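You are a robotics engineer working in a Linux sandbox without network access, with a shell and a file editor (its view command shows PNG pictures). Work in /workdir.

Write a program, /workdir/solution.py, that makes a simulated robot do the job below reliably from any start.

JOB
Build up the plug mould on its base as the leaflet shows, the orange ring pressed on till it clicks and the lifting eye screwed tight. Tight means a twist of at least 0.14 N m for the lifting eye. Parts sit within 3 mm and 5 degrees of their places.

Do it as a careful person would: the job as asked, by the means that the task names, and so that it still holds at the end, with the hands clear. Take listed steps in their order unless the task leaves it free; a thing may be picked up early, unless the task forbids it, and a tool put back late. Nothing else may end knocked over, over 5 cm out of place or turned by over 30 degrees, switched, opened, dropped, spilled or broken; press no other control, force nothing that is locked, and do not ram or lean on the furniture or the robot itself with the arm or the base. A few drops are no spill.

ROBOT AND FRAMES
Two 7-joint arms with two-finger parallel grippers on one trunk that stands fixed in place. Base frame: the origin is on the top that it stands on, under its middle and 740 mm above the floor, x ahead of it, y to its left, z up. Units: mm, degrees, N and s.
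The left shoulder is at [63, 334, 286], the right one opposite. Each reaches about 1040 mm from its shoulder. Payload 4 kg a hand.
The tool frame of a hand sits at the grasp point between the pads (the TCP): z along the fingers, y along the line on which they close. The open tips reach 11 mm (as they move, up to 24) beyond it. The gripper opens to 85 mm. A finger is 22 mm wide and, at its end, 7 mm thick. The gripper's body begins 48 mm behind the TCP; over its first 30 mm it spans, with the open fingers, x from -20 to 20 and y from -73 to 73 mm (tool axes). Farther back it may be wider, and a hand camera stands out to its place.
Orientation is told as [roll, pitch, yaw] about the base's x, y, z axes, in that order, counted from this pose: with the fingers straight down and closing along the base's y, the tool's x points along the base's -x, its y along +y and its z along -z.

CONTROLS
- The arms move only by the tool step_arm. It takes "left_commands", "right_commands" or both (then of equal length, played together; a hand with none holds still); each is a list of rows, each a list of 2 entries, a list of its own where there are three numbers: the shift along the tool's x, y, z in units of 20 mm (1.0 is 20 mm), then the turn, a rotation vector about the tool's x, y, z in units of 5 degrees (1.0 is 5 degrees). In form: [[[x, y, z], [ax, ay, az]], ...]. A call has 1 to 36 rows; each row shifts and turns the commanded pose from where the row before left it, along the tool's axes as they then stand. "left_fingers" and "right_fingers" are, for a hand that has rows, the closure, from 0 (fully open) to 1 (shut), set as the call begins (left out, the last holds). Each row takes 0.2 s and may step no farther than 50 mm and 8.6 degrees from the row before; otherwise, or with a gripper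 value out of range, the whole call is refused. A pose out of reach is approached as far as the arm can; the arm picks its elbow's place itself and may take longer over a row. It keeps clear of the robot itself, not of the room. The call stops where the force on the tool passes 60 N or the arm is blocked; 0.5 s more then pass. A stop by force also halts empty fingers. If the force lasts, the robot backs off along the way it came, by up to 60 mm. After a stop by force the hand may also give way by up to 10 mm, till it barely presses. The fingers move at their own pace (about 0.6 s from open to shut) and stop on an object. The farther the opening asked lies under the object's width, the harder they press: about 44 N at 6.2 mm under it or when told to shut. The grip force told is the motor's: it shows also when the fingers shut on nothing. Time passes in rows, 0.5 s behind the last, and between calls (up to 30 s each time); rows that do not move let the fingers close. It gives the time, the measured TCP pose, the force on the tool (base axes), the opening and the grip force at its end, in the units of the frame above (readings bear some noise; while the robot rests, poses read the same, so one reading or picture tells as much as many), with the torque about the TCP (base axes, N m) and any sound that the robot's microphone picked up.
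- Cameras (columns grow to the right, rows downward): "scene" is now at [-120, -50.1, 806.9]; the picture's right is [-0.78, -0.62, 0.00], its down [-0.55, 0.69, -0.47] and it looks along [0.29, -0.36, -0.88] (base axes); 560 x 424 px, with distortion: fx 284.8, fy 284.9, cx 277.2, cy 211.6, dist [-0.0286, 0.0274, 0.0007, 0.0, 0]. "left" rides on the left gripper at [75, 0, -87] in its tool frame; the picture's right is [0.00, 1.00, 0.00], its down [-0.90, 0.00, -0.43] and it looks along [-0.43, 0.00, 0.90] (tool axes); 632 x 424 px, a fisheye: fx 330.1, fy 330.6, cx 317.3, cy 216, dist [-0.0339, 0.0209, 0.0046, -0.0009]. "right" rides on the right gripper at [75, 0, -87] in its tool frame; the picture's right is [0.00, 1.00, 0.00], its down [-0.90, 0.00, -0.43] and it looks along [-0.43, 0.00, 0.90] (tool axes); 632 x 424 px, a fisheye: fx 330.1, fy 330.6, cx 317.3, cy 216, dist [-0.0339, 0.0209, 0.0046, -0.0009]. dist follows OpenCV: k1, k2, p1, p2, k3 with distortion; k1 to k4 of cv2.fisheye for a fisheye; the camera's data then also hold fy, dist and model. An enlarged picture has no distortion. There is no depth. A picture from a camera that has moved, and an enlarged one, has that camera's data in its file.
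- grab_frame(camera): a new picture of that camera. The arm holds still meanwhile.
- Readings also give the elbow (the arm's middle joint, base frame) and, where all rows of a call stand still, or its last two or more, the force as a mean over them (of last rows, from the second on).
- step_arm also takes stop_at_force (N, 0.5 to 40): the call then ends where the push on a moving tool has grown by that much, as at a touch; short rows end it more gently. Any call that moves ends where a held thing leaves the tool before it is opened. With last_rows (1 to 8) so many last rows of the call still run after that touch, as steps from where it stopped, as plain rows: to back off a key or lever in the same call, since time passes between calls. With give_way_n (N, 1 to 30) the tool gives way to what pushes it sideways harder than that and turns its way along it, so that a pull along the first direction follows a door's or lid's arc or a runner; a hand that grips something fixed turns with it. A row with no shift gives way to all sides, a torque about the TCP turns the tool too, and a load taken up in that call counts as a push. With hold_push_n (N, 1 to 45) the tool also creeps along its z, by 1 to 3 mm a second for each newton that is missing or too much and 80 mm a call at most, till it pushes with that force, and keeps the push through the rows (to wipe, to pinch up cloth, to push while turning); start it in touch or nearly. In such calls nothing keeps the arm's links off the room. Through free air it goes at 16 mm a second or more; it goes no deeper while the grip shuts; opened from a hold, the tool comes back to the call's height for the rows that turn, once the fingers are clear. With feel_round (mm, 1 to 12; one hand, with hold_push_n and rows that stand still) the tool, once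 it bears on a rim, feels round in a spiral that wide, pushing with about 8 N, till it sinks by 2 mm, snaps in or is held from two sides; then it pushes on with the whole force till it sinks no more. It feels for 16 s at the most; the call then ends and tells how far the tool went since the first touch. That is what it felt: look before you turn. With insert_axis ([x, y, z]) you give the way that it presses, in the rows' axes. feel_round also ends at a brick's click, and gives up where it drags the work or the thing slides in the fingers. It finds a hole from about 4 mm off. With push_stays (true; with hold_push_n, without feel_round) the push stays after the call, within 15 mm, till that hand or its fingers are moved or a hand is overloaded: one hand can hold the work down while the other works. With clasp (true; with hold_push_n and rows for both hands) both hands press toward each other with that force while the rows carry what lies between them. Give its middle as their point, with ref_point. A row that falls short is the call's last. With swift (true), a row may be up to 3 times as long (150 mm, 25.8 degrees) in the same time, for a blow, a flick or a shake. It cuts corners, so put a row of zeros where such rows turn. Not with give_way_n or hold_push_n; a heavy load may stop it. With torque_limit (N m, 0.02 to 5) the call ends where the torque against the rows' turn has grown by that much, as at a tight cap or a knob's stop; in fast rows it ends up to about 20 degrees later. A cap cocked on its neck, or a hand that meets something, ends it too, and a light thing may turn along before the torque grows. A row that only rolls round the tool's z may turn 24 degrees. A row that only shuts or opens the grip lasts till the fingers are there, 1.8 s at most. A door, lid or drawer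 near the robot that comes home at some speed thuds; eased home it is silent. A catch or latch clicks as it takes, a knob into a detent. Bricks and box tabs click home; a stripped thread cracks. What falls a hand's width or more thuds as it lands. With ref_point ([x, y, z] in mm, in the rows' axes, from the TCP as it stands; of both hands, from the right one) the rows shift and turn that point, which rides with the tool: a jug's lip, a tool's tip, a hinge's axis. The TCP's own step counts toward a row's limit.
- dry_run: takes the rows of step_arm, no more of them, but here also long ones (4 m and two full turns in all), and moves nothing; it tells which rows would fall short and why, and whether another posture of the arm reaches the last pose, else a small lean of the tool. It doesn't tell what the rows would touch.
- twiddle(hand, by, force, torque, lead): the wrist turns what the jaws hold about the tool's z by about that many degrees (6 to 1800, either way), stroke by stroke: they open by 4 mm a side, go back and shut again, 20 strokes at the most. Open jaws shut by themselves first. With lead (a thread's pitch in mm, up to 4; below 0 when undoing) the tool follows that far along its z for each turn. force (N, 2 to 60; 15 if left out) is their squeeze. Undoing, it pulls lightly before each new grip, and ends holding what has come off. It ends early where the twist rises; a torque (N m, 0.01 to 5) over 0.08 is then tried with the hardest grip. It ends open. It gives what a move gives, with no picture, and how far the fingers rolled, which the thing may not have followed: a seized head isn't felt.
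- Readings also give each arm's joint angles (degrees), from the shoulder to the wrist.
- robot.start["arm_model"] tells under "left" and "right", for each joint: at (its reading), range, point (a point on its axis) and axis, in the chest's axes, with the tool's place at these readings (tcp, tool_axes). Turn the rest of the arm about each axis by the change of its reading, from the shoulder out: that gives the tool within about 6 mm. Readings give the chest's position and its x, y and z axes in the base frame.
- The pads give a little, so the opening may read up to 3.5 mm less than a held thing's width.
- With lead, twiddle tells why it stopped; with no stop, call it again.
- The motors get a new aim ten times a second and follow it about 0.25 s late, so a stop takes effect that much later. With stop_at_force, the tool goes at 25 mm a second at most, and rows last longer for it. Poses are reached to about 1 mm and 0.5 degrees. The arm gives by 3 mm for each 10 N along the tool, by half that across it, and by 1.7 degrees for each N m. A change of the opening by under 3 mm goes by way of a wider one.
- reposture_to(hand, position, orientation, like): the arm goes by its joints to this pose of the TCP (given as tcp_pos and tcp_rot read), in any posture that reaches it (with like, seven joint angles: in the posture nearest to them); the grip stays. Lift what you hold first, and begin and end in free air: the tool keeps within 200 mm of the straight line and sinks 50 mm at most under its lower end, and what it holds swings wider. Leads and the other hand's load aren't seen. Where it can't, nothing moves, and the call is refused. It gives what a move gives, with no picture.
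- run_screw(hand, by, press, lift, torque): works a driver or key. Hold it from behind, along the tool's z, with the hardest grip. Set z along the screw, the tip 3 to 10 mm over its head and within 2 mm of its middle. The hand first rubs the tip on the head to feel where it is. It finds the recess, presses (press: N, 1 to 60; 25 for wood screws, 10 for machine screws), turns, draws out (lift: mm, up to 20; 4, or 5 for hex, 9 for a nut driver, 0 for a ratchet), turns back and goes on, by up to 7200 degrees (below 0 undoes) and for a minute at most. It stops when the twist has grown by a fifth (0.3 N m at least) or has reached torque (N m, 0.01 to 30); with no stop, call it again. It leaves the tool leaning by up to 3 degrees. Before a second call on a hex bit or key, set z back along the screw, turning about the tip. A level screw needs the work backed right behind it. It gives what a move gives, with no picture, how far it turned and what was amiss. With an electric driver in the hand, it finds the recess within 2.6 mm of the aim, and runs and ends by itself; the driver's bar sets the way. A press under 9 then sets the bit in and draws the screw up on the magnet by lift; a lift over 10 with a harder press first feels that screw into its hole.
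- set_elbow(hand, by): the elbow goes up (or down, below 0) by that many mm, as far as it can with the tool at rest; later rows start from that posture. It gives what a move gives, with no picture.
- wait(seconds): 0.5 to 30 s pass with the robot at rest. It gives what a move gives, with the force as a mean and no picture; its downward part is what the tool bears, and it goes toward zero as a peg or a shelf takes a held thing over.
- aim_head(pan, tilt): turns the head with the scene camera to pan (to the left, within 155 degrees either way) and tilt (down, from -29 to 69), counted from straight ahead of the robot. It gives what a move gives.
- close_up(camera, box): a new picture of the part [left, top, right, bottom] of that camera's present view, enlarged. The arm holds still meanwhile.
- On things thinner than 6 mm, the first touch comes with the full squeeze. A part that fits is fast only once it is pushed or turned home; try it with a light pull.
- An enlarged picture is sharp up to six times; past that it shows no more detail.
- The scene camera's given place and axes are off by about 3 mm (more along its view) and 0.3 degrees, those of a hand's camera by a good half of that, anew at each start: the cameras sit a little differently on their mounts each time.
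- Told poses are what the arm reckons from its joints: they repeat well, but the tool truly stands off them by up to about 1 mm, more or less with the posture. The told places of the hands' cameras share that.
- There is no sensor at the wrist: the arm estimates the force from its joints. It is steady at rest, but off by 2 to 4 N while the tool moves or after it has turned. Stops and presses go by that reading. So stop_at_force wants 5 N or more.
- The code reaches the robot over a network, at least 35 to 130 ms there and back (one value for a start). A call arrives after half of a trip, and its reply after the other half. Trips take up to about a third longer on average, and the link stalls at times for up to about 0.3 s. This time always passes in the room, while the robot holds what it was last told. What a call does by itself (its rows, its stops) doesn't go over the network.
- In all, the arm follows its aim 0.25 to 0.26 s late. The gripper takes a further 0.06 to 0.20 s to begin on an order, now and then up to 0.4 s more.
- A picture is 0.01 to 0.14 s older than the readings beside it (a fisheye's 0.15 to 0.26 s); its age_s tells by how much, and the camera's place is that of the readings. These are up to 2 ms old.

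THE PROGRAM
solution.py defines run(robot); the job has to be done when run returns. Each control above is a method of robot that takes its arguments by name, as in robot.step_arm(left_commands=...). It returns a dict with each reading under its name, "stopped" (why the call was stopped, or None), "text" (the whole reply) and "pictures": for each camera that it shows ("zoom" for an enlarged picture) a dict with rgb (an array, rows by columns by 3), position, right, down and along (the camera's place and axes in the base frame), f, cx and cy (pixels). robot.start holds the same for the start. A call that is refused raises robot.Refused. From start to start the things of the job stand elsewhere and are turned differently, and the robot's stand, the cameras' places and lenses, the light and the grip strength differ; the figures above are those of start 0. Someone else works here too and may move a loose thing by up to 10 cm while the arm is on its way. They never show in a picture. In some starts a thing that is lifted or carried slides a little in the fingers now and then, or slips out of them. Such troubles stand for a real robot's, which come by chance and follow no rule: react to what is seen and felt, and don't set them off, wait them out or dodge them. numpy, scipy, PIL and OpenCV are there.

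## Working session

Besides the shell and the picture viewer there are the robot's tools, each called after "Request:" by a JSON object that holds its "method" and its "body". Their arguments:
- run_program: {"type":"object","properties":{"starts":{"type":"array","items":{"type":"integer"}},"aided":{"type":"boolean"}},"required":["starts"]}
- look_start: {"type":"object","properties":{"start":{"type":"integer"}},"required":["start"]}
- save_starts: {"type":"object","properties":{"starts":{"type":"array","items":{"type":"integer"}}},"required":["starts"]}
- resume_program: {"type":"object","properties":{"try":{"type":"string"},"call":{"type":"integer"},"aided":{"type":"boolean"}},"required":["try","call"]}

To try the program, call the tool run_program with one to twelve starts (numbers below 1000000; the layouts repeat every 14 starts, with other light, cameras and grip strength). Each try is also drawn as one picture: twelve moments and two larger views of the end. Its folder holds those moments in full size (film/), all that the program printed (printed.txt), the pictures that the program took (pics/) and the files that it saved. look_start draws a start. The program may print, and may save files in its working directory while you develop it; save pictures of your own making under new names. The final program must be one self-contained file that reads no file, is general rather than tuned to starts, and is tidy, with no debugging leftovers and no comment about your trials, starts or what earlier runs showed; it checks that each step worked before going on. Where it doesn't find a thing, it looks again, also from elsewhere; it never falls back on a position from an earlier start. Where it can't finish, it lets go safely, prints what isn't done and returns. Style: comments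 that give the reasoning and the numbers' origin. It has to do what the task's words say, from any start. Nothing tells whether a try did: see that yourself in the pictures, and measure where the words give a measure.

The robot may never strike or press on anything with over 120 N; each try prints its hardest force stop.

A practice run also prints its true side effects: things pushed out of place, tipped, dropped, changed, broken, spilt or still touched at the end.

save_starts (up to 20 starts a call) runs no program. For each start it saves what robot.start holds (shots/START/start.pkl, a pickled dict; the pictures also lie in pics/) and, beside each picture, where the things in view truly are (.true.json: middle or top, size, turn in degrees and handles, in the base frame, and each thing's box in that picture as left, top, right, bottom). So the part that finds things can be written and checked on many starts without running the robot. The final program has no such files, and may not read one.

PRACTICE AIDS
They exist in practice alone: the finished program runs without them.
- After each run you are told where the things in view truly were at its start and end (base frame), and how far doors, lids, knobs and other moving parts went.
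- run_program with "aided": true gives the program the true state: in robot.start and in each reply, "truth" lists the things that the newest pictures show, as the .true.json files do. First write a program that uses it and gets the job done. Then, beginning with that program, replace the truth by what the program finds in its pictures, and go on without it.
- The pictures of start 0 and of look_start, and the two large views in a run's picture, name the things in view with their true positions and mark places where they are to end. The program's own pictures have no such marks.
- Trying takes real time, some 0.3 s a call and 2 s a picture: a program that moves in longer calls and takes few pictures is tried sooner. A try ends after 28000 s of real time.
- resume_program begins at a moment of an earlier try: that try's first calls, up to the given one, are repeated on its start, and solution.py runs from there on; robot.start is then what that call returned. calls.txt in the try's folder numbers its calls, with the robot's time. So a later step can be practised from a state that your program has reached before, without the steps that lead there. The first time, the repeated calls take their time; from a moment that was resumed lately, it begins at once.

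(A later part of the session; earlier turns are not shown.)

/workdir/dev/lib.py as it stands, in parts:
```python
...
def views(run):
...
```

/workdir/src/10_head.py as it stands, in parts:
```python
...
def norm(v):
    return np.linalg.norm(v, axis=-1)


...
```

Request:
{"method": "run_program", "body": {"starts": [14,15,16,17,18,19,20,21,22,23,24,25], "aided": true}}

```text
start 14: the program ran to its end; ended at 834 s after 402 calls; force stops 0; side effects: none; picture: runs/025_start14/film.png
truly, at the start (base frame, mm): ejector plate middle [338.0, -542.0, 32.0], turned 55.0 degrees; core plate middle [211.0, -620.0, 9.0], turned 102.0 degrees; cavity plate middle [67.0, -572.0, 11.0], turned 111.0 degrees; return spring middle [100.0, -242.0, 29.0], turned 99.0 degrees; spacer block middle [371.0, -227.0, 17.0], turned 97.0 degrees; core insert middle [224.0, -222.0, 11.0], turned 118.0 degrees; guide pillar middle [159.0, -233.0, 21.0], turned 99.0 degrees; return spring middle [91.0, -183.0, 29.0], turned 99.0 degrees; spacer block middle [334.0, -173.0, 17.0], turned 113.0 degrees; core insert middle [371.0, -280.0, 11.0], turned 109.0 degrees; guide pillar middle [150.0, -174.0, 21.0], turned 99.0 degrees; sprue bush middle [141.0, -114.0, 21.0], turned 99.0 degrees; locating ring middle [260.0, -115.0, 6.0], turned -97.0 degrees; lifting eye middle [81.0, -124.0, 33.0], turned 99.0 degrees; spare coil middle [297.0, 49.0, 14.0], turned 98.0 degrees; brown kit box left front ear middle [329.0, 167.0, 2.0], turned to -0.0 degrees (shut 90.0, open 0.0)
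truly, at the end (base frame, mm): ejector plate middle [222.0, -402.0, 48.0], turned 90.0 degrees; core plate middle [222.0, -402.0, 59.0], turned 90.0 degrees; cavity plate middle [222.0, -403.0, 79.0], turned 89.0 degrees; return spring middle [209.0, -365.0, 39.0], turned -20.0 degrees; spacer block middle [222.0, -468.0, 33.0], turned -90.0 degrees; core insert middle [222.0, -380.0, 69.0], turned 157.0 degrees; guide pillar middle [209.0, -336.0, 72.0], turned 78.0 degrees; return spring middle [209.0, -441.0, 39.0], turned 133.0 degrees; spacer block middle [222.0, -336.0, 33.0], turned 90.0 degrees; core insert middle [222.0, -424.0, 69.0], turned 151.0 degrees; guide pillar middle [207.0, -468.0, 72.0], turned -168.0 degrees; sprue bush middle [222.0, -402.0, 85.0], turned 162.0 degrees; locating ring middle [222.0, -403.0, 96.0], turned -39.0 degrees; lifting eye middle [223.0, -357.0, 105.0], turned -119.0 degrees; pin holder middle [120.0, -178.0, 14.0], turned 99.0 degrees; filter bowl middle [202.0, -840.0, 88.0], turned 90.0 degrees
truly, parts that move: brown kit box left front ear turns from 90 (shut) to 0 (open) degrees: -0 at the start, -0 to -0 on the way, -0 at the end; brown kit box inner wall turns from 90 (shut) to 0 (open) degrees: 0 at the start, 0 to 0 on the way, 0 at the end; brown kit box wall top turns from 90 (shut) to 0 (open) degrees: -0 at the start, -0 to -0 on the way, -0 at the end
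Trying again: the core insert is not on its place

start 15: the program ran to its end; ended at 892 s after 418 calls; force stops 0; side effects: none; picture: runs/025_start15/film.png
truly, at the start (base frame, mm): ejector plate middle [365.0, -508.0, 32.0], turned 55.0 degrees; core plate middle [259.0, -673.0, 9.0], turned 75.0 degrees; cavity plate middle [95.0, -598.0, 11.0], turned 63.0 degrees; return spring middle [111.0, -237.0, 29.0], turned 86.0 degrees; spacer block middle [391.0, -213.0, 17.0], turned 110.0 degrees; core insert middle [397.0, -350.0, 11.0], turned 81.0 degrees; guide pillar middle [171.0, -241.0, 21.0], turned 86.0 degrees; return spring middle [116.0, -177.0, 29.0], turned 86.0 degrees; spacer block middle [342.0, -97.0, 17.0], turned 106.0 degrees; core insert middle [310.0, -157.0, 11.0], turned 56.0 degrees; guide pillar middle [175.0, -181.0, 21.0], turned 86.0 degrees; sprue bush middle [180.0, -121.0, 21.0], turned 86.0 degrees; locating ring middle [249.0, -109.0, 6.0], turned -95.0 degrees; lifting eye middle [120.0, -117.0, 33.0], turned 86.0 degrees; spare coil middle [297.0, 49.0, 14.0], turned 98.0 degrees; brown kit box left front ear middle [329.0, 167.0, 2.0], turned to -0.0 degrees (shut 90.0, open 0.0)
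truly, at the end (base frame, mm): ejector plate middle [222.0, -402.0, 48.0], turned 90.0 degrees; core plate middle [222.0, -402.0, 59.0], turned 90.0 degrees; cavity plate middle [222.0, -402.0, 79.0], turned 89.0 degrees; return spring middle [210.0, -364.0, 39.0], turned -21.0 degrees; spacer block middle [222.0, -336.0, 33.0], turned 90.0 degrees; core insert middle [222.0, -424.0, 69.0], turned 81.0 degrees; guide pillar middle [209.0, -336.0, 72.0], turned 78.0 degrees; return spring middle [209.0, -440.0, 39.0], turned -82.0 degrees; spacer block middle [222.0, -468.0, 33.0], turned -90.0 degrees; core insert middle [222.0, -380.0, 69.0], turned 102.0 degrees; guide pillar middle [207.0, -468.0, 72.0], turned 168.0 degrees; sprue bush middle [222.0, -402.0, 85.0], turned -31.0 degrees; locating ring middle [222.0, -402.0, 96.0], turned -37.0 degrees; lifting eye middle [223.0, -356.0, 105.0], turned -122.0 degrees; pin holder middle [146.0, -179.0, 14.0], turned 86.0 degrees; filter bowl middle [202.0, -840.0, 88.0], turned 90.0 degrees
truly, parts that move: brown kit box left front ear turns from 90 (shut) to 0 (open) degrees: -0 at the start, -0 to -0 on the way, -0 at the end; brown kit box inner wall turns from 90 (shut) to 0 (open) degrees: 0 at the start, 0 to 0 on the way, 0 at the end; brown kit box wall top turns from 90 (shut) to 0 (open) degrees: -0 at the start, -0 to -0 on the way, -0 at the end

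start 16: the program ran to its end; ended at 880 s after 403 calls; force stops 0; side effects: none; picture: runs/025_start16/film.png
truly, at the start (base frame, mm): ejector plate middle [370.0, -539.0, 32.0], turned 83.0 degrees; core plate middle [184.0, -656.0, 9.0], turned 108.0 degrees; cavity plate middle [41.0, -503.0, 11.0], turned 69.0 degrees; return spring middle [71.0, -196.0, 29.0], turned 63.0 degrees; spacer block middle [319.0, -333.0, 17.0], turned 75.0 degrees; core insert middle [302.0, -268.0, 11.0], turned 80.0 degrees; guide pillar middle [125.0, -223.0, 21.0], turned 63.0 degrees; return spring middle [98.0, -142.0, 29.0], turned 63.0 degrees; spacer block middle [361.0, -157.0, 17.0], turned 79.0 degrees; core insert middle [373.0, -244.0, 11.0], turned 107.0 degrees; guide pillar middle [152.0, -169.0, 21.0], turned 63.0 degrees; sprue bush middle [179.0, -116.0, 21.0], turned 63.0 degrees; locating ring middle [320.0, -68.0, 6.0], turned -112.0 degrees; lifting eye middle [125.0, -89.0, 33.0], turned 63.0 degrees; filter bowl middle [202.0, -840.0, 88.0], turned 90.0 degrees; baffle nut middle [202.0, -840.0, 87.0], turned 90.0 degrees
truly, at the end (base frame, mm): ejector plate middle [222.0, -402.0, 48.0], turned 90.0 degrees; core plate middle [222.0, -402.0, 59.0], turned 90.0 degrees; cavity plate middle [222.0, -402.0, 79.0], turned 89.0 degrees; return spring middle [209.0, -363.0, 39.0], turned -24.0 degrees; spacer block middle [222.0, -336.0, 33.0], turned 90.0 degrees; core insert middle [222.0, -380.0, 69.0], turned 123.0 degrees; guide pillar middle [209.0, -336.0, 72.0], turned 11.0 degrees; return spring middle [209.0, -440.0, 39.0], turned -81.0 degrees; spacer block middle [222.0, -468.0, 33.0], turned -90.0 degrees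; core insert middle [221.0, -424.0, 69.0], turned 167.0 degrees; guide pillar middle [207.0, -468.0, 72.0], turned 145.0 degrees; sprue bush middle [222.0, -402.0, 85.0], turned -64.0 degrees; locating ring middle [222.0, -402.0, 96.0], turned 96.0 degrees; lifting eye middle [223.0, -356.0, 105.0], turned -121.0 degrees; filter bowl middle [202.0, -840.0, 88.0], turned 90.0 degrees; pin holder middle [125.0, -156.0, 14.0], turned 63.0 degrees
truly, parts that move: brown kit box inner wall turns from 90 (shut) to 0 (open) degrees: 0 at the start, 0 to 0 on the way, 0 at the end; brown kit box wall top turns from 90 (shut) to 0 (open) degrees: -0 at the start, -0 to -0 on the way, -0 at the end

start 17: the program ran to its end; ended at 306 s after 163 calls; force stops 0; side effects: none; picture: runs/025_start17/film.png
truly, at the start (base frame, mm): ejector plate middle [421.0, -574.0, 32.0], turned 101.0 degrees; core plate middle [320.0, -594.0, 9.0], turned 97.0 degrees; cavity plate middle [136.0, -568.0, 11.0], turned 124.0 degrees; return spring middle [179.0, -219.0, 29.0], turned 115.0 degrees; spacer block middle [369.0, -255.0, 17.0], turned 100.0 degrees; core insert middle [300.0, -172.0, 11.0], turned 90.0 degrees; guide pillar middle [233.0, -194.0, 21.0], turned 115.0 degrees; return spring middle [154.0, -165.0, 29.0], turned 115.0 degrees; spacer block middle [373.0, -196.0, 17.0], turned 76.0 degrees; core insert middle [323.0, -106.0, 11.0], turned 86.0 degrees; guide pillar middle [208.0, -140.0, 21.0], turned 115.0 degrees; sprue bush middle [183.0, -85.0, 21.0], turned 115.0 degrees; locating ring middle [429.0, -115.0, 6.0], turned -66.0 degrees; lifting eye middle [129.0, -110.0, 33.0], turned 115.0 degrees; filter bowl middle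 [252.0, -790.0, 88.0], turned 90.0 degrees; baffle nut middle [252.0, -790.0, 87.0], turned 90.0 degrees
truly, at the end (base frame, mm): ejector plate middle [272.0, -352.0, 48.0], turned 90.0 degrees; core plate middle [272.0, -352.0, 59.0], turned 90.0 degrees; cavity plate middle [136.0, -568.0, 11.0], turned 124.0 degrees; return spring middle [259.0, -390.0, 39.0], turned 157.0 degrees; spacer block middle [272.0, -286.0, 33.0], turned 90.0 degrees; core insert middle [306.0, -168.0, 11.0], turned 91.0 degrees; guide pillar middle [233.0, -194.0, 21.0], turned 115.0 degrees; return spring middle [259.0, -315.0, 39.0], turned 114.0 degrees; spacer block middle [272.0, -418.0, 33.0], turned 90.0 degrees; core insert middle [323.0, -106.0, 11.0], turned 86.0 degrees; guide pillar middle [208.0, -140.0, 21.0], turned 115.0 degrees; sprue bush middle [183.0, -85.0, 21.0], turned 115.0 degrees; locating ring middle [429.0, -115.0, 6.0], turned -66.0 degrees; lifting eye middle [129.0, -110.0, 33.0], turned 115.0 degrees; pin holder middle [181.0, -152.0, 14.0], turned 115.0 degrees; filter bowl middle [252.0, -790.0, 88.0], turned 90.0 degrees
truly, parts that move: brown kit box inner wall turns from 90 (shut) to 0 (open) degrees: 0 at the start, 0 to 0 on the way, 0 at the end; brown kit box wall top turns from 90 (shut) to 0 (open) degrees: -0 at the start, -0 to -0 on the way, -0 at the end
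Trying again: the part has slipped out of the fingers

start 18: the program ran to its end; ended at 543 s after 283 calls; force stops 0; side effects: none; picture: runs/025_start18/film.png
truly, at the start (base frame, mm): ejector plate middle [345.0, -599.0, 32.0], turned 95.0 degrees; core plate middle [235.0, -644.0, 9.0], turned 92.0 degrees; cavity plate middle [51.0, -572.0, 11.0], turned 79.0 degrees; return spring middle [117.0, -233.0, 29.0], turned 97.0 degrees; spacer block middle [390.0, -293.0, 17.0], turned 61.0 degrees; core insert middle [323.0, -305.0, 11.0], turned 79.0 degrees; guide pillar middle [177.0, -226.0, 21.0], turned 97.0 degrees; return spring middle [110.0, -173.0, 29.0], turned 97.0 degrees; spacer block middle [324.0, -183.0, 17.0], turned 90.0 degrees; core insert middle [239.0, -195.0, 11.0], turned 81.0 degrees; guide pillar middle [170.0, -166.0, 21.0], turned 97.0 degrees; sprue bush middle [163.0, -107.0, 21.0], turned 97.0 degrees; locating ring middle [328.0, -119.0, 6.0], turned -69.0 degrees; lifting eye middle [104.0, -114.0, 33.0], turned 97.0 degrees; spare coil middle [297.0, 49.0, 14.0], turned 98.0 degrees; filter bowl middle [202.0, -840.0, 88.0], turned 90.0 degrees
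truly, at the end (base frame, mm): ejector plate middle [222.0, -402.0, 48.0], turned 90.0 degrees; core plate middle [222.0, -402.0, 59.0], turned 90.0 degrees; cavity plate middle [51.0, -572.0, 11.0], turned 79.0 degrees; return spring middle [209.0, -365.0, 39.0], turned 0.0 degrees; spacer block middle [222.0, -468.0, 33.0], turned -90.0 degrees; core insert middle [222.0, -425.0, 69.0], turned 124.0 degrees; guide pillar middle [177.0, -226.0, 21.0], turned 97.0 degrees; return spring middle [209.0, -441.0, 39.0], turned 143.0 degrees; spacer block middle [222.0, -336.0, 33.0], turned 90.0 degrees; core insert middle [222.0, -381.0, 69.0], turned 122.0 degrees; guide pillar middle [170.0, -166.0, 21.0], turned 97.0 degrees; sprue bush middle [163.0, -107.0, 21.0], turned 97.0 degrees; locating ring middle [328.0, -119.0, 6.0], turned -69.0 degrees; lifting eye middle [104.0, -114.0, 33.0], turned 97.0 degrees; pin holder middle [140.0, -170.0, 14.0], turned 97.0 degrees; leaflet middle [-117.0, -305.0, 133.0], turned 91.0 degrees
truly, parts that move: brown kit box inner wall turns from 90 (shut) to 0 (open) degrees: 0 at the start, 0 to 0 on the way, 0 at the end; brown kit box wall top turns from 90 (shut) to 0 (open) degrees: -0 at the start, -0 to -0 on the way, -0 at the end
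Trying again: the return spring is not on its place
Trying again: the core insert is not on its place
Trying again: the fingers did not close on the core insert
Trying again: the part has slipped out of the fingers
Trying again: the fingers did not close on the core insert
Trying again: the fingers did not close on the core insert
Trying again: the part has slipped out of the fingers
Trying again: the fingers did not close on the core insert
Trying again: the part has slipped out of the fingers
Not done: the core insert could not be put on

start 19: the program ran to its end; ended at 864 s after 397 calls; force stops 0; side effects: none; picture: runs/025_start19/film.png
truly, at the start (base frame, mm): ejector plate middle [377.0, -485.0, 32.0], turned 100.0 degrees; core plate middle [306.0, -634.0, 9.0], turned 90.0 degrees; cavity plate middle [175.0, -468.0, 11.0], turned 128.0 degrees; return spring middle [91.0, -212.0, 29.0], turned 99.0 degrees; spacer block middle [333.0, -233.0, 17.0], turned 76.0 degrees; core insert middle [253.0, -133.0, 11.0], turned 74.0 degrees; guide pillar middle [150.0, -202.0, 21.0], turned 99.0 degrees; return spring middle [82.0, -153.0, 29.0], turned 99.0 degrees; spacer block middle [396.0, -62.0, 17.0], turned 83.0 degrees; core insert middle [366.0, -150.0, 11.0], turned 61.0 degrees; guide pillar middle [141.0, -143.0, 21.0], turned 99.0 degrees; sprue bush middle [131.0, -84.0, 21.0], turned 99.0 degrees; locating ring middle [440.0, -130.0, 6.0], turned -57.0 degrees; lifting eye middle [72.0, -93.0, 33.0], turned 99.0 degrees; filter bowl middle [252.0, -790.0, 88.0], turned 90.0 degrees; baffle nut middle [252.0, -790.0, 87.0], turned 90.0 degrees
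truly, at the end (base frame, mm): ejector plate middle [272.0, -352.0, 48.0], turned 90.0 degrees; core plate middle [272.0, -352.0, 59.0], turned 90.0 degrees; cavity plate middle [272.0, -352.0, 79.0], turned 89.0 degrees; return spring middle [260.0, -314.0, 39.0], turned 160.0 degrees; spacer block middle [272.0, -418.0, 33.0], turned 90.0 degrees; core insert middle [272.0, -331.0, 69.0], turned 160.0 degrees; guide pillar middle [259.0, -286.0, 72.0], turned -12.0 degrees; return spring middle [259.0, -391.0, 39.0], turned 154.0 degrees; spacer block middle [272.0, -286.0, 33.0], turned 90.0 degrees; core insert middle [272.0, -374.0, 69.0], turned 172.0 degrees; guide pillar middle [257.0, -418.0, 72.0], turned -148.0 degrees; sprue bush middle [272.0, -352.0, 85.0], turned -151.0 degrees; locating ring middle [272.0, -352.0, 96.0], turned 32.0 degrees; lifting eye middle [273.0, -306.0, 105.0], turned 164.0 degrees; filter bowl middle [252.0, -790.0, 88.0], turned 90.0 degrees; baffle nut middle [252.0, -790.0, 87.0], turned 90.0 degrees
truly, parts that move: brown kit box inner wall turns from 90 (shut) to 0 (open) degrees: 0 at the start, 0 to 0 on the way, 0 at the end; brown kit box wall top turns from 90 (shut) to 0 (open) degrees: -0 at the start, -0 to -0 on the way, -0 at the end
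Trying again: reposture_to was refused: it found no way there; nothing moved

start 20: the program ran to its end; ended at 516 s after 279 calls; force stops 0; side effects: none; picture: runs/025_start20/film.png
truly, at the start (base frame, mm): ejector plate middle [742.0, -332.0, 32.0], turned 132.0 degrees; core plate middle [695.0, -543.0, 9.0], turned 108.0 degrees; cavity plate middle [570.0, -631.0, 11.0], turned 153.0 degrees; return spring middle [316.0, -439.0, 29.0], turned 124.0 degrees; spacer block middle [489.0, -213.0, 17.0], turned 111.0 degrees; core insert middle [356.0, -260.0, 11.0], turned 131.0 degrees; guide pillar middle [365.0, -405.0, 21.0], turned 124.0 degrees; return spring middle [282.0, -389.0, 29.0], turned 124.0 degrees; spacer block middle [439.0, -104.0, 17.0], turned 134.0 degrees; core insert middle [354.0, -184.0, 11.0], turned 144.0 degrees; guide pillar middle [331.0, -355.0, 21.0], turned 124.0 degrees; sprue bush middle [298.0, -306.0, 21.0], turned 124.0 degrees; locating ring middle [287.0, -69.0, 6.0], turned -31.0 degrees; lifting eye middle [248.0, -340.0, 33.0], turned 124.0 degrees; leaflet middle [225.0, -590.0, 133.0], turned 137.0 degrees; pin holder middle [307.0, -372.0, 14.0], turned 124.0 degrees
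truly, at the end (base frame, mm): ejector plate middle [512.0, -339.0, 48.0], turned 135.0 degrees; core plate middle [512.0, -339.0, 59.0], turned 135.0 degrees; cavity plate middle [570.0, -631.0, 11.0], turned 153.0 degrees; spacer block middle [559.0, -386.0, 33.0], turned 135.0 degrees; core insert middle [497.0, -324.0, 69.0], turned -131.0 degrees; guide pillar middle [365.0, -405.0, 21.0], turned 124.0 degrees; spacer block middle [466.0, -293.0, 33.0], turned 135.0 degrees; core insert middle [528.0, -355.0, 69.0], turned -52.0 degrees; guide pillar middle [331.0, -355.0, 21.0], turned 124.0 degrees; sprue bush middle [297.0, -306.0, 21.0], turned 124.0 degrees; locating ring middle [287.0, -69.0, 6.0], turned -31.0 degrees; lifting eye middle [248.0, -340.0, 33.0], turned 124.0 degrees; pin holder middle [306.0, -372.0, 14.0], turned 124.0 degrees; leaflet middle [225.0, -590.0, 133.0], turned 137.0 degrees
Trying again: the fingers did not close on the core insert
Trying again: the core insert is not on its place
Trying again: the part has slipped out of the fingers
Trying again: the fingers did not close on the core insert
Trying again: the fingers did not close on the core insert
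Trying again: the part has slipped out of the fingers
Not done: the core insert could not be put on

start 21: the program ran to its end; ended at 77 s after 30 calls; force stops 0; side effects: none; picture: runs/025_start21/film.png
truly, at the start (base frame, mm): ejector plate middle [384.0, -618.0, 32.0], turned 104.0 degrees; core plate middle [242.0, -641.0, 9.0], turned 122.0 degrees; cavity plate middle [70.0, -586.0, 11.0], turned 77.0 degrees; return spring middle [24.0, -245.0, 29.0], turned 89.0 degrees; spacer block middle [386.0, -342.0, 17.0], turned 111.0 degrees; core insert middle [183.0, -260.0, 11.0], turned 69.0 degrees; guide pillar middle [84.0, -246.0, 21.0], turned 89.0 degrees; return spring middle [25.0, -185.0, 29.0], turned 89.0 degrees; spacer block middle [365.0, -199.0, 17.0], turned 55.0 degrees; core insert middle [171.0, -211.0, 11.0], turned 112.0 degrees; guide pillar middle [85.0, -186.0, 21.0], turned 89.0 degrees; sprue bush middle [86.0, -126.0, 21.0], turned 89.0 degrees; locating ring middle [297.0, -109.0, 6.0], turned -80.0 degrees; lifting eye middle [26.0, -125.0, 33.0], turned 89.0 degrees; spare coil middle [297.0, 49.0, 14.0], turned 98.0 degrees; brown kit box left front ear middle [329.0, 167.0, 2.0], turned to -0.0 degrees (shut 90.0, open 0.0)
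truly, at the end (base frame, mm): ejector plate middle [272.0, -548.0, 32.0], turned 102.0 degrees; core plate middle [242.0, -641.0, 9.0], turned 122.0 degrees; cavity plate middle [70.0, -586.0, 11.0], turned 77.0 degrees; return spring middle [24.0, -245.0, 29.0], turned 89.0 degrees; spacer block middle [386.0, -342.0, 17.0], turned 111.0 degrees; core insert middle [183.0, -260.0, 11.0], turned 69.0 degrees; guide pillar middle [84.0, -246.0, 21.0], turned 89.0 degrees; return spring middle [25.0, -185.0, 29.0], turned 89.0 degrees; spacer block middle [365.0, -199.0, 17.0], turned 55.0 degrees; core insert middle [171.0, -211.0, 11.0], turned 112.0 degrees; guide pillar middle [85.0, -186.0, 21.0], turned 89.0 degrees; sprue bush middle [86.0, -126.0, 21.0], turned 89.0 degrees; locating ring middle [297.0, -109.0, 6.0], turned -80.0 degrees; lifting eye middle [26.0, -125.0, 33.0], turned 89.0 degrees; pin holder middle [55.0, -186.0, 14.0], turned 89.0 degrees; leaflet middle [-126.0, -483.0, 133.0], turned 92.0 degrees
truly, parts that move: brown kit box left front ear turns from 90 (shut) to 0 (open) degrees: -0 at the start, -0 to -0 on the way, -0 at the end; brown kit box inner wall turns from 90 (shut) to 0 (open) degrees: 0 at the start, 0 to 0 on the way, 0 at the end; brown kit box wall top turns from 90 (shut) to 0 (open) degrees: -0 at the start, -0 to -0 on the way, -0 at the end
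Trying again: the part has slipped out of the fingers

start 22: the program ran to its end; ended at 45 s after 26 calls; force stops 0; side effects: none; picture: runs/025_start22/film.png
truly, at the start (base frame, mm): ejector plate middle [357.0, -478.0, 32.0], turned 95.0 degrees; core plate middle [249.0, -573.0, 9.0], turned 110.0 degrees; cavity plate middle [117.0, -478.0, 11.0], turned 75.0 degrees; return spring middle [77.0, -223.0, 29.0], turned 80.0 degrees; spacer block middle [355.0, -235.0, 17.0], turned 107.0 degrees; core insert middle [285.0, -132.0, 11.0], turned 88.0 degrees; guide pillar middle [136.0, -233.0, 21.0], turned 80.0 degrees; return spring middle [87.0, -164.0, 29.0], turned 80.0 degrees; spacer block middle [353.0, -33.0, 17.0], turned 109.0 degrees; core insert middle [289.0, -80.0, 11.0], turned 54.0 degrees; guide pillar middle [146.0, -174.0, 21.0], turned 80.0 degrees; sprue bush middle [157.0, -115.0, 21.0], turned 80.0 degrees; locating ring middle [162.0, -24.0, 6.0], turned -86.0 degrees; lifting eye middle [98.0, -105.0, 33.0], turned 80.0 degrees; filter bowl middle [202.0, -740.0, 88.0], turned 90.0 degrees; baffle nut middle [202.0, -740.0, 87.0], turned 90.0 degrees
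truly, at the end (base frame, mm): ejector plate middle [357.0, -478.0, 32.0], turned 95.0 degrees; core plate middle [249.0, -573.0, 9.0], turned 110.0 degrees; cavity plate middle [117.0, -478.0, 11.0], turned 75.0 degrees; return spring middle [77.0, -223.0, 29.0], turned 80.0 degrees; spacer block middle [355.0, -235.0, 17.0], turned 107.0 degrees; core insert middle [285.0, -132.0, 11.0], turned 88.0 degrees; guide pillar middle [136.0, -233.0, 21.0], turned 80.0 degrees; return spring middle [87.0, -164.0, 29.0], turned 80.0 degrees; spacer block middle [353.0, -33.0, 17.0], turned 109.0 degrees; core insert middle [289.0, -80.0, 11.0], turned 54.0 degrees; guide pillar middle [146.0, -174.0, 21.0], turned 80.0 degrees; sprue bush middle [157.0, -115.0, 21.0], turned 80.0 degrees; locating ring middle [162.0, -24.0, 6.0], turned -86.0 degrees; lifting eye middle [98.0, -105.0, 33.0], turned 80.0 degrees; brown kit box inner wall middle [376.0, 370.0, 2.0], turned to 0.0 degrees (shut 90.0, open 0.0); brown kit box wall top middle [351.0, 370.0, 2.0], turned to -0.0 degrees (shut 90.0, open 0.0)
truly, parts that move: brown kit box inner wall turns from 90 (shut) to 0 (open) degrees: 0 at the start, 0 to 0 on the way, 0 at the end; brown kit box wall top turns from 90 (shut) to 0 (open) degrees: -0 at the start, -0 to -0 on the way, -0 at the end
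Not done: the base was not found

start 23: the program ran to its end; ended at 770 s after 376 calls; force stops 0; side effects: none; picture: runs/025_start23/film.png
truly, at the start (base frame, mm): ejector plate middle [726.0, -422.0, 32.0], turned 143.0 degrees; core plate middle [657.0, -507.0, 9.0], turned 128.0 degrees; cavity plate middle [563.0, -575.0, 11.0], turned 128.0 degrees; return spring middle [368.0, -412.0, 29.0], turned 149.0 degrees; spacer block middle [475.0, -120.0, 17.0], turned 140.0 degrees; core insert middle [422.0, -178.0, 11.0], turned 126.0 degrees; guide pillar middle [399.0, -360.0, 21.0], turned 149.0 degrees; return spring middle [317.0, -381.0, 29.0], turned 149.0 degrees; spacer block middle [547.0, -137.0, 17.0], turned 173.0 degrees; core insert middle [349.0, -168.0, 11.0], turned 100.0 degrees; guide pillar middle [347.0, -330.0, 21.0], turned 149.0 degrees; sprue bush middle [296.0, -299.0, 21.0], turned 149.0 degrees; locating ring middle [397.0, -20.0, 6.0], turned -27.0 degrees; lifting eye middle [265.0, -351.0, 33.0], turned 149.0 degrees; leaflet middle [254.0, -609.0, 133.0], turned 137.0 degrees; pin holder middle [332.0, -356.0, 14.0], turned 149.0 degrees
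truly, at the end (base frame, mm): ejector plate middle [512.0, -339.0, 48.0], turned 135.0 degrees; core plate middle [512.0, -339.0, 59.0], turned 135.0 degrees; cavity plate middle [512.0, -339.0, 79.0], turned 134.0 degrees; return spring middle [530.0, -376.0, 39.0], turned 25.0 degrees; spacer block middle [465.0, -293.0, 33.0], turned 135.0 degrees; core insert middle [527.0, -355.0, 69.0], turned 170.0 degrees; guide pillar middle [548.0, -396.0, 72.0], turned -123.0 degrees; return spring middle [477.0, -322.0, 39.0], turned -171.0 degrees; spacer block middle [559.0, -386.0, 33.0], turned 135.0 degrees; core insert middle [497.0, -323.0, 69.0], turned -96.0 degrees; guide pillar middle [455.0, -301.0, 72.0], turned 102.0 degrees; sprue bush middle [512.0, -338.0, 85.0], turned 88.0 degrees; locating ring middle [512.0, -339.0, 96.0], turned 107.0 degrees; lifting eye middle [480.0, -306.0, 105.0], turned -119.0 degrees; pin holder middle [332.0, -356.0, 14.0], turned 149.0 degrees; leaflet middle [254.0, -609.0, 133.0], turned 137.0 degrees

start 24: the program ran to its end; ended at 881 s after 412 calls; force stops 0; side effects: none; picture: runs/025_start24/film.png
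truly, at the start (base frame, mm): ejector plate middle [419.0, -488.0, 32.0], turned 90.0 degrees; core plate middle [332.0, -484.0, 9.0], turned 91.0 degrees; cavity plate middle [182.0, -373.0, 11.0], turned 95.0 degrees; return spring middle [142.0, -143.0, 29.0], turned 114.0 degrees; spacer block middle [371.0, -176.0, 17.0], turned 117.0 degrees; core insert middle [419.0, -120.0, 11.0], turned 74.0 degrees; guide pillar middle [197.0, -119.0, 21.0], turned 114.0 degrees; return spring middle [118.0, -88.0, 29.0], turned 114.0 degrees; spacer block middle [406.0, -9.0, 17.0], turned 60.0 degrees; core insert middle [299.0, -71.0, 11.0], turned 80.0 degrees; guide pillar middle [173.0, -64.0, 21.0], turned 114.0 degrees; sprue bush middle [149.0, -9.0, 21.0], turned 114.0 degrees; locating ring middle [391.0, 75.0, 6.0], turned -88.0 degrees; lifting eye middle [94.0, -33.0, 33.0], turned 114.0 degrees; filter bowl middle [252.0, -690.0, 88.0], turned 90.0 degrees; baffle nut middle [252.0, -690.0, 87.0], turned 90.0 degrees
truly, at the end (base frame, mm): ejector plate middle [272.0, -252.0, 48.0], turned 90.0 degrees; core plate middle [272.0, -252.0, 59.0], turned 90.0 degrees; cavity plate middle [272.0, -252.0, 79.0], turned 89.0 degrees; return spring middle [260.0, -290.0, 39.0], turned 180.0 degrees; spacer block middle [272.0, -318.0, 33.0], turned 90.0 degrees; core insert middle [273.0, -274.0, 69.0], turned 162.0 degrees; return spring middle [259.0, -214.0, 39.0], turned -106.0 degrees; spacer block middle [272.0, -186.0, 33.0], turned 90.0 degrees; core insert middle [272.0, -231.0, 69.0], turned 169.0 degrees; guide pillar middle [259.0, -186.0, 72.0], turned -10.0 degrees; sprue bush middle [272.0, -253.0, 85.0], turned -151.0 degrees; locating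 ring middle [272.0, -252.0, 96.0], turned -14.0 degrees; lifting eye middle [273.0, -206.0, 105.0], turned -14.0 degrees; filter bowl middle [252.0, -690.0, 88.0], turned 90.0 degrees; baffle nut middle [252.0, -690.0, 87.0], turned 90.0 degrees; new element middle [252.0, -690.0, 61.0], turned -90.0 degrees
truly, parts that move: brown kit box inner wall turns from 90 (shut) to 0 (open) degrees: 0 at the start, 0 to 0 on the way, 0 at the end; brown kit box left front ear turns from 90 (shut) to 0 (open) degrees: -0 at the start, -0 to -0 on the way, -0 at the end
Trying again: reposture_to was refused: it found no way there; nothing moved
Trying again: the lifting eye sits askew in the fingers

start 25: the program ran to its end; ended at 900 s after 431 calls; force stops 0; side effects: none; picture: runs/025_start25/film.png
truly, at the start (base frame, mm): ejector plate middle [381.0, -613.0, 32.0], turned 80.0 degrees; core plate middle [278.0, -614.0, 9.0], turned 91.0 degrees; cavity plate middle [28.0, -579.0, 11.0], turned 101.0 degrees; return spring middle [65.0, -242.0, 29.0], turned 90.0 degrees; spacer block middle [350.0, -281.0, 17.0], turned 56.0 degrees; core insert middle [331.0, -345.0, 11.0], turned 54.0 degrees; guide pillar middle [125.0, -242.0, 21.0], turned 90.0 degrees; return spring middle [65.0, -182.0, 29.0], turned 90.0 degrees; spacer block middle [367.0, -178.0, 17.0], turned 73.0 degrees; core insert middle [183.0, -235.0, 11.0], turned 66.0 degrees; guide pillar middle [125.0, -182.0, 21.0], turned 90.0 degrees; sprue bush middle [125.0, -122.0, 21.0], turned 90.0 degrees; locating ring middle [203.0, -52.0, 6.0], turned -130.0 degrees; lifting eye middle [65.0, -122.0, 33.0], turned 90.0 degrees; spare coil middle [297.0,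 49.0, 14.0], turned 98.0 degrees; brown kit box left front ear middle [329.0, 167.0, 2.0], turned to -0.0 degrees (shut 90.0, open 0.0)
truly, at the end (base frame, mm): ejector plate middle [222.0, -402.0, 48.0], turned 90.0 degrees; core plate middle [222.0, -402.0, 59.0], turned 90.0 degrees; cavity plate middle [222.0, -403.0, 79.0], turned 89.0 degrees; return spring middle [209.0, -364.0, 39.0], turned -47.0 degrees; spacer block middle [222.0, -468.0, 33.0], turned -90.0 degrees; core insert middle [222.0, -424.0, 69.0], turned 85.0 degrees; guide pillar middle [209.0, -336.0, 72.0], turned 34.0 degrees; return spring middle [209.0, -441.0, 39.0], turned 118.0 degrees; spacer block middle [222.0, -336.0, 33.0], turned 90.0 degrees; core insert middle [222.0, -380.0, 69.0], turned 126.0 degrees; guide pillar middle [208.0, -468.0, 72.0], turned 168.0 degrees; sprue bush middle [223.0, -403.0, 85.0], turned 164.0 degrees; locating ring middle [222.0, -403.0, 96.0], turned 49.0 degrees; lifting eye middle [223.0, -357.0, 105.0], turned -104.0 degrees; pin holder middle [95.0, -182.0, 14.0], turned 90.0 degrees; brown kit box inner wall middle [376.0, 270.0, 2.0], turned to 0.0 degrees (shut 90.0, open 0.0)
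truly, parts that move: brown kit box left front ear turns from 90 (shut) to 0 (open) degrees: -0 at the start, -0 to -0 on the way, -0 at the end; brown kit box inner wall turns from 90 (shut) to 0 (open) degrees: 0 at the start, 0 to 0 on the way, 0 at the end; brown kit box wall top turns from 90 (shut) to 0 (open) degrees: -0 at the start, -0 to -0 on the way, -0 at the end
```

```bash
cd /workdir
for s in 17 21; do echo == $s; tail -7 runs/025_start$s/log.txt | cut -c1-250; tail -5 runs/025_start$s/moves.txt; done; echo; cat runs/025_start22/log.txt; for s in 14 18 20; do echo == $s; grep -B7 -m1 "TROUBLE the core" runs/025_start$s/log.txt | cut -c1-200; done; grep -h -B4 "TROUBLE the ret" runs/025_start18/log.txt; grep "late" runs/025*/log.txt | grep -v plate
```

```text
== 17
#150 placed core plate [0.25 0.40 -0.04] 0.68 0.84 TRUE [-1.00 -0.45 0.00] tilt 0 (0)
#150 CHECKPOINT 6 t 278.60 real 937
#151 PLAN core insert to base <-22.0 0.0 58.0 yaw 15.0 tilt 0.0> left cost 0.09 width 16 tilt 8 z 38.0 yaw 0>105
#156 seen core insert <299.8 -171.8 0.9 yaw 0.0 tilt 0.0> moved [0.78 -0.99 0.87] 0.94 TRUE [0.19 -0.20 -0.87] tilt 0 (0)
#159 grip 16.00 [-0.40 -0.60 -0.50] [0.37 0.26]
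#162   ! step_arm left stopped in row 7 (left hand): the held thing left the tool; the commanded pose is now the measured one
#162 TROUBLE the part has slipped out of the fingers
#159 971s t=299.6 step_arm left [[301.70 -171.80 39.20] [0.20 8.00 0.20] [-0.40 -0.60 -0.50] [58.50 52.50 -3.50 76.40 -5.10 55.40 122.10] 16.00]
#160 973s t=301.2 step_arm left [[302.00 -171.80 64.40] [0.20 8.00 0.20] [-1.40 -1.00 -1.30] [58.30 50.40 -3.80 75.50 -4.70 58.40 121.60] 16.00]
#161 975s t=301.2 dry_run left [[302.00 -171.80 64.40] [0.20 8.00 0.20] [-1.40 -1.00 -1.30] [58.30 50.40 -3.80 75.50 -4.70 58.40 121.60] 16.00]
#162 979s t=303.9 step_arm left [[297.60 -199.90 127.10] [0.00 8.20 14.20] [-0.80 0.50 0.60] [61.50 47.10 -0.10 69.20 -8.60 66.00 107.90] 0.00]
#163 982s t=305.6 step_arm left [[297.80 -199.90 127.10] [0.10 8.10 14.20] [-1.00 1.00 0.40] [61.50 47.10 -0.10 69.20 -8.50 66.10 107.90] 84.80]
== 21
#19 spot cavity plate <70.5 -586.0 1.0 yaw 76.4 tilt 0.3> 0.86 [0.91 0.58]
#19 CHECKPOINT 0 t 41.40 real 216
#19 PLAN ejector plate to base <0.0 0.0 16.0 yaw 0.0 tilt 0.0> right cost 2.48 width 52 tilt 30 z 25.3 yaw -76>-90
#23 seen ejector plate <384.0 -617.9 1.6 yaw 103.7 tilt 0.2> moved [0.57 -0.06 1.61] 0.93 TRUE [-0.09 -0.19 -1.11] tilt 0 (0)
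#26 grip 52.00 [0.60 -0.60 0.00] [1.88 0.39]
#29   ! step_arm right stopped in row 28 (right hand): the held thing left the tool; the commanded pose is now the measured one
#29 TROUBLE the part has slipped out of the fingers
#26 281s t=66.6 step_arm right [[386.40 -623.70 28.40] [0.40 30.00 -76.30] [0.60 -0.60 0.00] [-61.40 58.50 -19.70 78.10 2.30 71.60 149.20] 52.00]
#27 289s t=68.2 step_arm right [[385.90 -623.90 52.90] [0.50 30.10 -76.20] [0.60 -0.70 -1.40] [-61.80 56.20 -20.30 77.80 1.90 74.20 148.90] 52.00]
#28 292s t=68.2 dry_run right [[385.90 -623.90 52.90] [0.50 30.10 -76.20] [0.60 -0.70 -1.40] [-61.80 56.20 -20.30 77.80 1.90 74.20 148.90] 52.00]
#29 309s t=75.0 step_arm right [[221.80 -442.10 110.80] [-0.50 29.90 -90.50] [-0.20 0.20 -1.40] [-76.30 28.00 -23.00 129.20 -8.60 49.70 150.10] 0.00]
#30 314s t=76.6 step_arm right [[221.80 -442.20 110.70] [-0.50 29.90 -90.50] [-0.80 0.20 -1.80] [-76.30 28.00 -23.00 129.20 -8.60 49.70 150.10] 85.20]

#3 calibrate right [0.09 1.61 0.73 -0.06 0.01 0.01] 0.97
#5 spot base <220.3 -311.1 0.1 yaw 90.1 tilt 0.1> 0.26 [0.29 0.25]
#6 spot cavity plate <116.5 -479.2 1.2 yaw 75.1 tilt 0.4> 0.82 [0.88 0.57]
#7 spot ejector plate <356.1 -478.3 0.0 yaw 94.8 tilt 0.1> 0.73 [0.84 0.65]
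#8 spot locating ring <285.0 -138.4 -0.4 yaw 0.0 tilt 0.1> 0.41 [0.27]
#9 spot locating ring <288.1 -81.4 0.5 yaw 0.0 tilt 0.1> 0.40 [0.25]
#10 spot locating ring <286.1 -77.4 -2.5 yaw 0.0 tilt 0.2> 0.30 [0.28]
#11 spot core insert <286.7 -79.7 -0.6 yaw 0.0 tilt 0.1> 0.59 [0.85]
#12 spot core insert <282.5 -132.6 -0.3 yaw 0.0 tilt 0.1> 0.57 [0.87]
#13 spot spacer block <353.2 -235.6 -0.4 yaw 107.0 tilt 0.3> 0.91 [0.97]
#14 spot spacer block <229.5 -509.1 -7.1 yaw 110.9 tilt 0.8> 0.41 [0.41]
#17 spot holder <115.5 -170.6 1.6 yaw 80.2 tilt 0.2> 0.29 [0.27 1.48]
#18 spot core plate <248.0 -574.3 1.0 yaw 110.4 tilt 0.3> 0.64 [0.63 0.79]
#21 spot locating ring <160.2 -24.9 -1.2 yaw 0.0 tilt 0.2> 0.88 [0.92]
#22 spot spacer block <352.2 -33.1 -1.3 yaw 109.5 tilt 0.3> 0.88 [0.94]
== 14
#181 held core insert [0.18 -0.03 0.14] -0.69 0.83 14.70 TRUE [0.19 0.40 -1.45] tilt 1 (0)
#182 base [0.51 -0.69 0.88] [-0.01 -0.14 -0.18] 0.78
#184 down False [0.12 -0.17 -0.09] [-0.27 -0.07 0.12] [-0.30 0.40 2.40]
#185 held core insert [-0.76 0.01 0.07] -1.83 0.76 14.70 TRUE [-0.46 -0.05 -0.80] tilt 1 (0)
#185 home -0.09 0.00 0.25
#189 base [0.56 -0.68 0.47] [0.08 -0.01 -0.29] 0.84
#189 placed core insert [-0.18 -0.39 3.01] 0.90 0.87 TRUE [0.21 -1.09 0.00] tilt 0 (0)
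#189 TROUBLE the core insert is not on its place
== 18
#228   ! step_arm left stopped in row 13 (left hand): TOUCH
#228 down True [0.10 -0.11 8.20] [-0.17 -0.01 0.18] [-0.40 0.40 0.60]
#229 down False [0.10 0.00 0.00] [0.10 0.26 0.07] [-1.50 2.50 4.60]
#230 held core insert [-0.12 0.01 -0.33] -0.82 0.69 15.60 TRUE [-0.53 0.32 -0.76] tilt 0 (0)
#230 home 0.00 0.00 0.13
#235 base [0.22 -1.07 0.23] [0.18 0.05 -0.24] 0.77
#235 placed core insert [-0.34 -0.72 7.17] 1.69 0.78 TRUE [-0.04 -0.93 0.00] tilt 0 (0)
#235 TROUBLE the core insert is not on its place
== 20
#198 held core insert [0.23 -0.00 -0.08] -0.04 0.76 14.80 TRUE [-0.37 -0.10 -0.97] tilt 1 (0)
#199 base [-0.54 -0.43 0.67] [0.36 0.55 -0.12] 0.76
#201 down False [0.37 0.67 -0.11] [-0.07 0.05 -0.18] [0.40 0.00 3.70]
#202 held core insert [-0.09 0.03 -0.30] -0.67 0.67 14.80 TRUE [0.32 -0.28 -0.56] tilt 1 (1)
#202 home -0.11 0.00 0.14
#206 base [-0.52 -0.17 0.00] [0.20 0.50 -0.04] 0.84
#206 placed core insert [0.77 -0.87 7.79] 1.44 0.69 TRUE [0.09 0.04 0.00] tilt 0 (0)
#206 TROUBLE the core insert is not on its place
#62 held return spring [0.61 0.06 -1.33] -1.25 0.82 14.80 TRUE [-0.53 0.59 0.78] tilt 1 (0)
#62 home -1.75 10.75 0.00
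#66 base [-0.01 -0.89 0.43] [-0.05 0.26 -0.05] 0.74
#66 placed return spring [0.29 0.03 3.66] 0.48 0.88 TRUE [-0.08 0.08 0.41] tilt 0 (0)
#66 TROUBLE the return spring is not on its place
runs/025_start14/log.txt:#315 late [0.50 -0.60 -5.51] [-0.30 0.20 -1.70]
runs/025_start14/log.txt:#316 late [0.20 -0.70 -5.51] [-0.20 0.40 -1.70]
runs/025_start18/log.txt:#247 late [-0.56 4.14 -12.90] [0.00 0.20 -0.20]
runs/025_start18/log.txt:#248 late [-0.66 4.54 -13.80] [0.80 0.20 0.50]
```

```bash
cd /workdir; cat > dev/t_slides.py <<'E'
import re,glob,sys,numpy as np
for f in sorted(glob.glob('/workdir/runs/%s*/log.txt'%sys.argv[1])):
    for l in open(f):
        m=re.match(r'#(\d+) held ([a-z ]+) \[(.*?)\] (\S+) (\S+) (\S+) TRUE \[(.*?)\] tilt (\S+) \((\d+)\)',l)
        if m:
            d=np.array(m[3].split(),float); t=np.array(m[7].split(),float)
            if np.linalg.norm(t)>2.6 or float(m[8])>3 or (m[2]!='return spring' and (np.linalg.norm(d)>1.8 or abs(float(m[4]))>2.5 or float(m[5])<.55)): print(f.split('/')[3][9:],l.strip())
E
python3 dev/t_slides.py 025 | cut -c1-150
```

```text
15 #234 held guide pillar [3.76 0.01 -0.90] 4.79 0.66 11.90 TRUE [0.15 0.42 -0.08] tilt 0 (0)
15 #238 held guide pillar [-1.31 -0.03 -1.02] -2.98 0.71 11.90 TRUE [-0.02 1.06 -1.28] tilt 5 (1)
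16 #326 held lifting eye [-0.13 -0.02 2.07] 0.16 0.88 8.00 TRUE [0.40 0.05 -1.17] tilt 0 (0)
18 #80 held return spring [0.72 -0.08 -0.19] -2.05 0.64 13.90 TRUE [0.49 1.59 -2.48] tilt 1 (0)
18 #84 held return spring [1.57 -0.06 -0.09] 7.27 0.61 13.90 TRUE [0.29 2.69 -2.28] tilt 1 (0)
24 #315 held lifting eye [-5.18 0.14 7.31] 1.55 0.49 8.10 TRUE [-0.52 -0.40 0.47] tilt 0 (0)
24 #316 held lifting eye [-7.01 0.14 10.00] 1.31 0.37 8.10 TRUE [0.48 -0.40 1.47] tilt 0 (0)
24 #319 held lifting eye [-5.11 0.10 7.27] 1.55 0.48 8.10 TRUE [-0.12 0.45 0.53] tilt 0 (0)
24 #320 held lifting eye [-5.72 0.17 7.31] 0.96 0.45 8.10 TRUE [-0.12 0.45 0.53] tilt 0 (0)
24 #324 held lifting eye [4.13 -0.18 -4.87] -0.77 0.46 8.10 TRUE [-0.19 -0.26 10.22] tilt 1 (0)
24 #325 held lifting eye [-2.71 0.02 3.45] 0.42 0.41 8.10 TRUE [0.81 -0.26 10.22] tilt 1 (0)
25 #90 held return spring [0.33 -0.07 -1.05] 5.82 0.69 14.70 TRUE [1.89 -1.28 1.39] tilt 1 (0)
25 #242 held guide pillar [0.31 0.01 -0.42] -0.02 0.50 11.90 TRUE [-0.65 -0.28 -0.03] tilt 0 (0)
25 #243 held guide pillar [0.84 0.01 -0.84] 0.40 0.54 11.90 TRUE [-0.65 -0.28 -0.03] tilt 0 (0)
```

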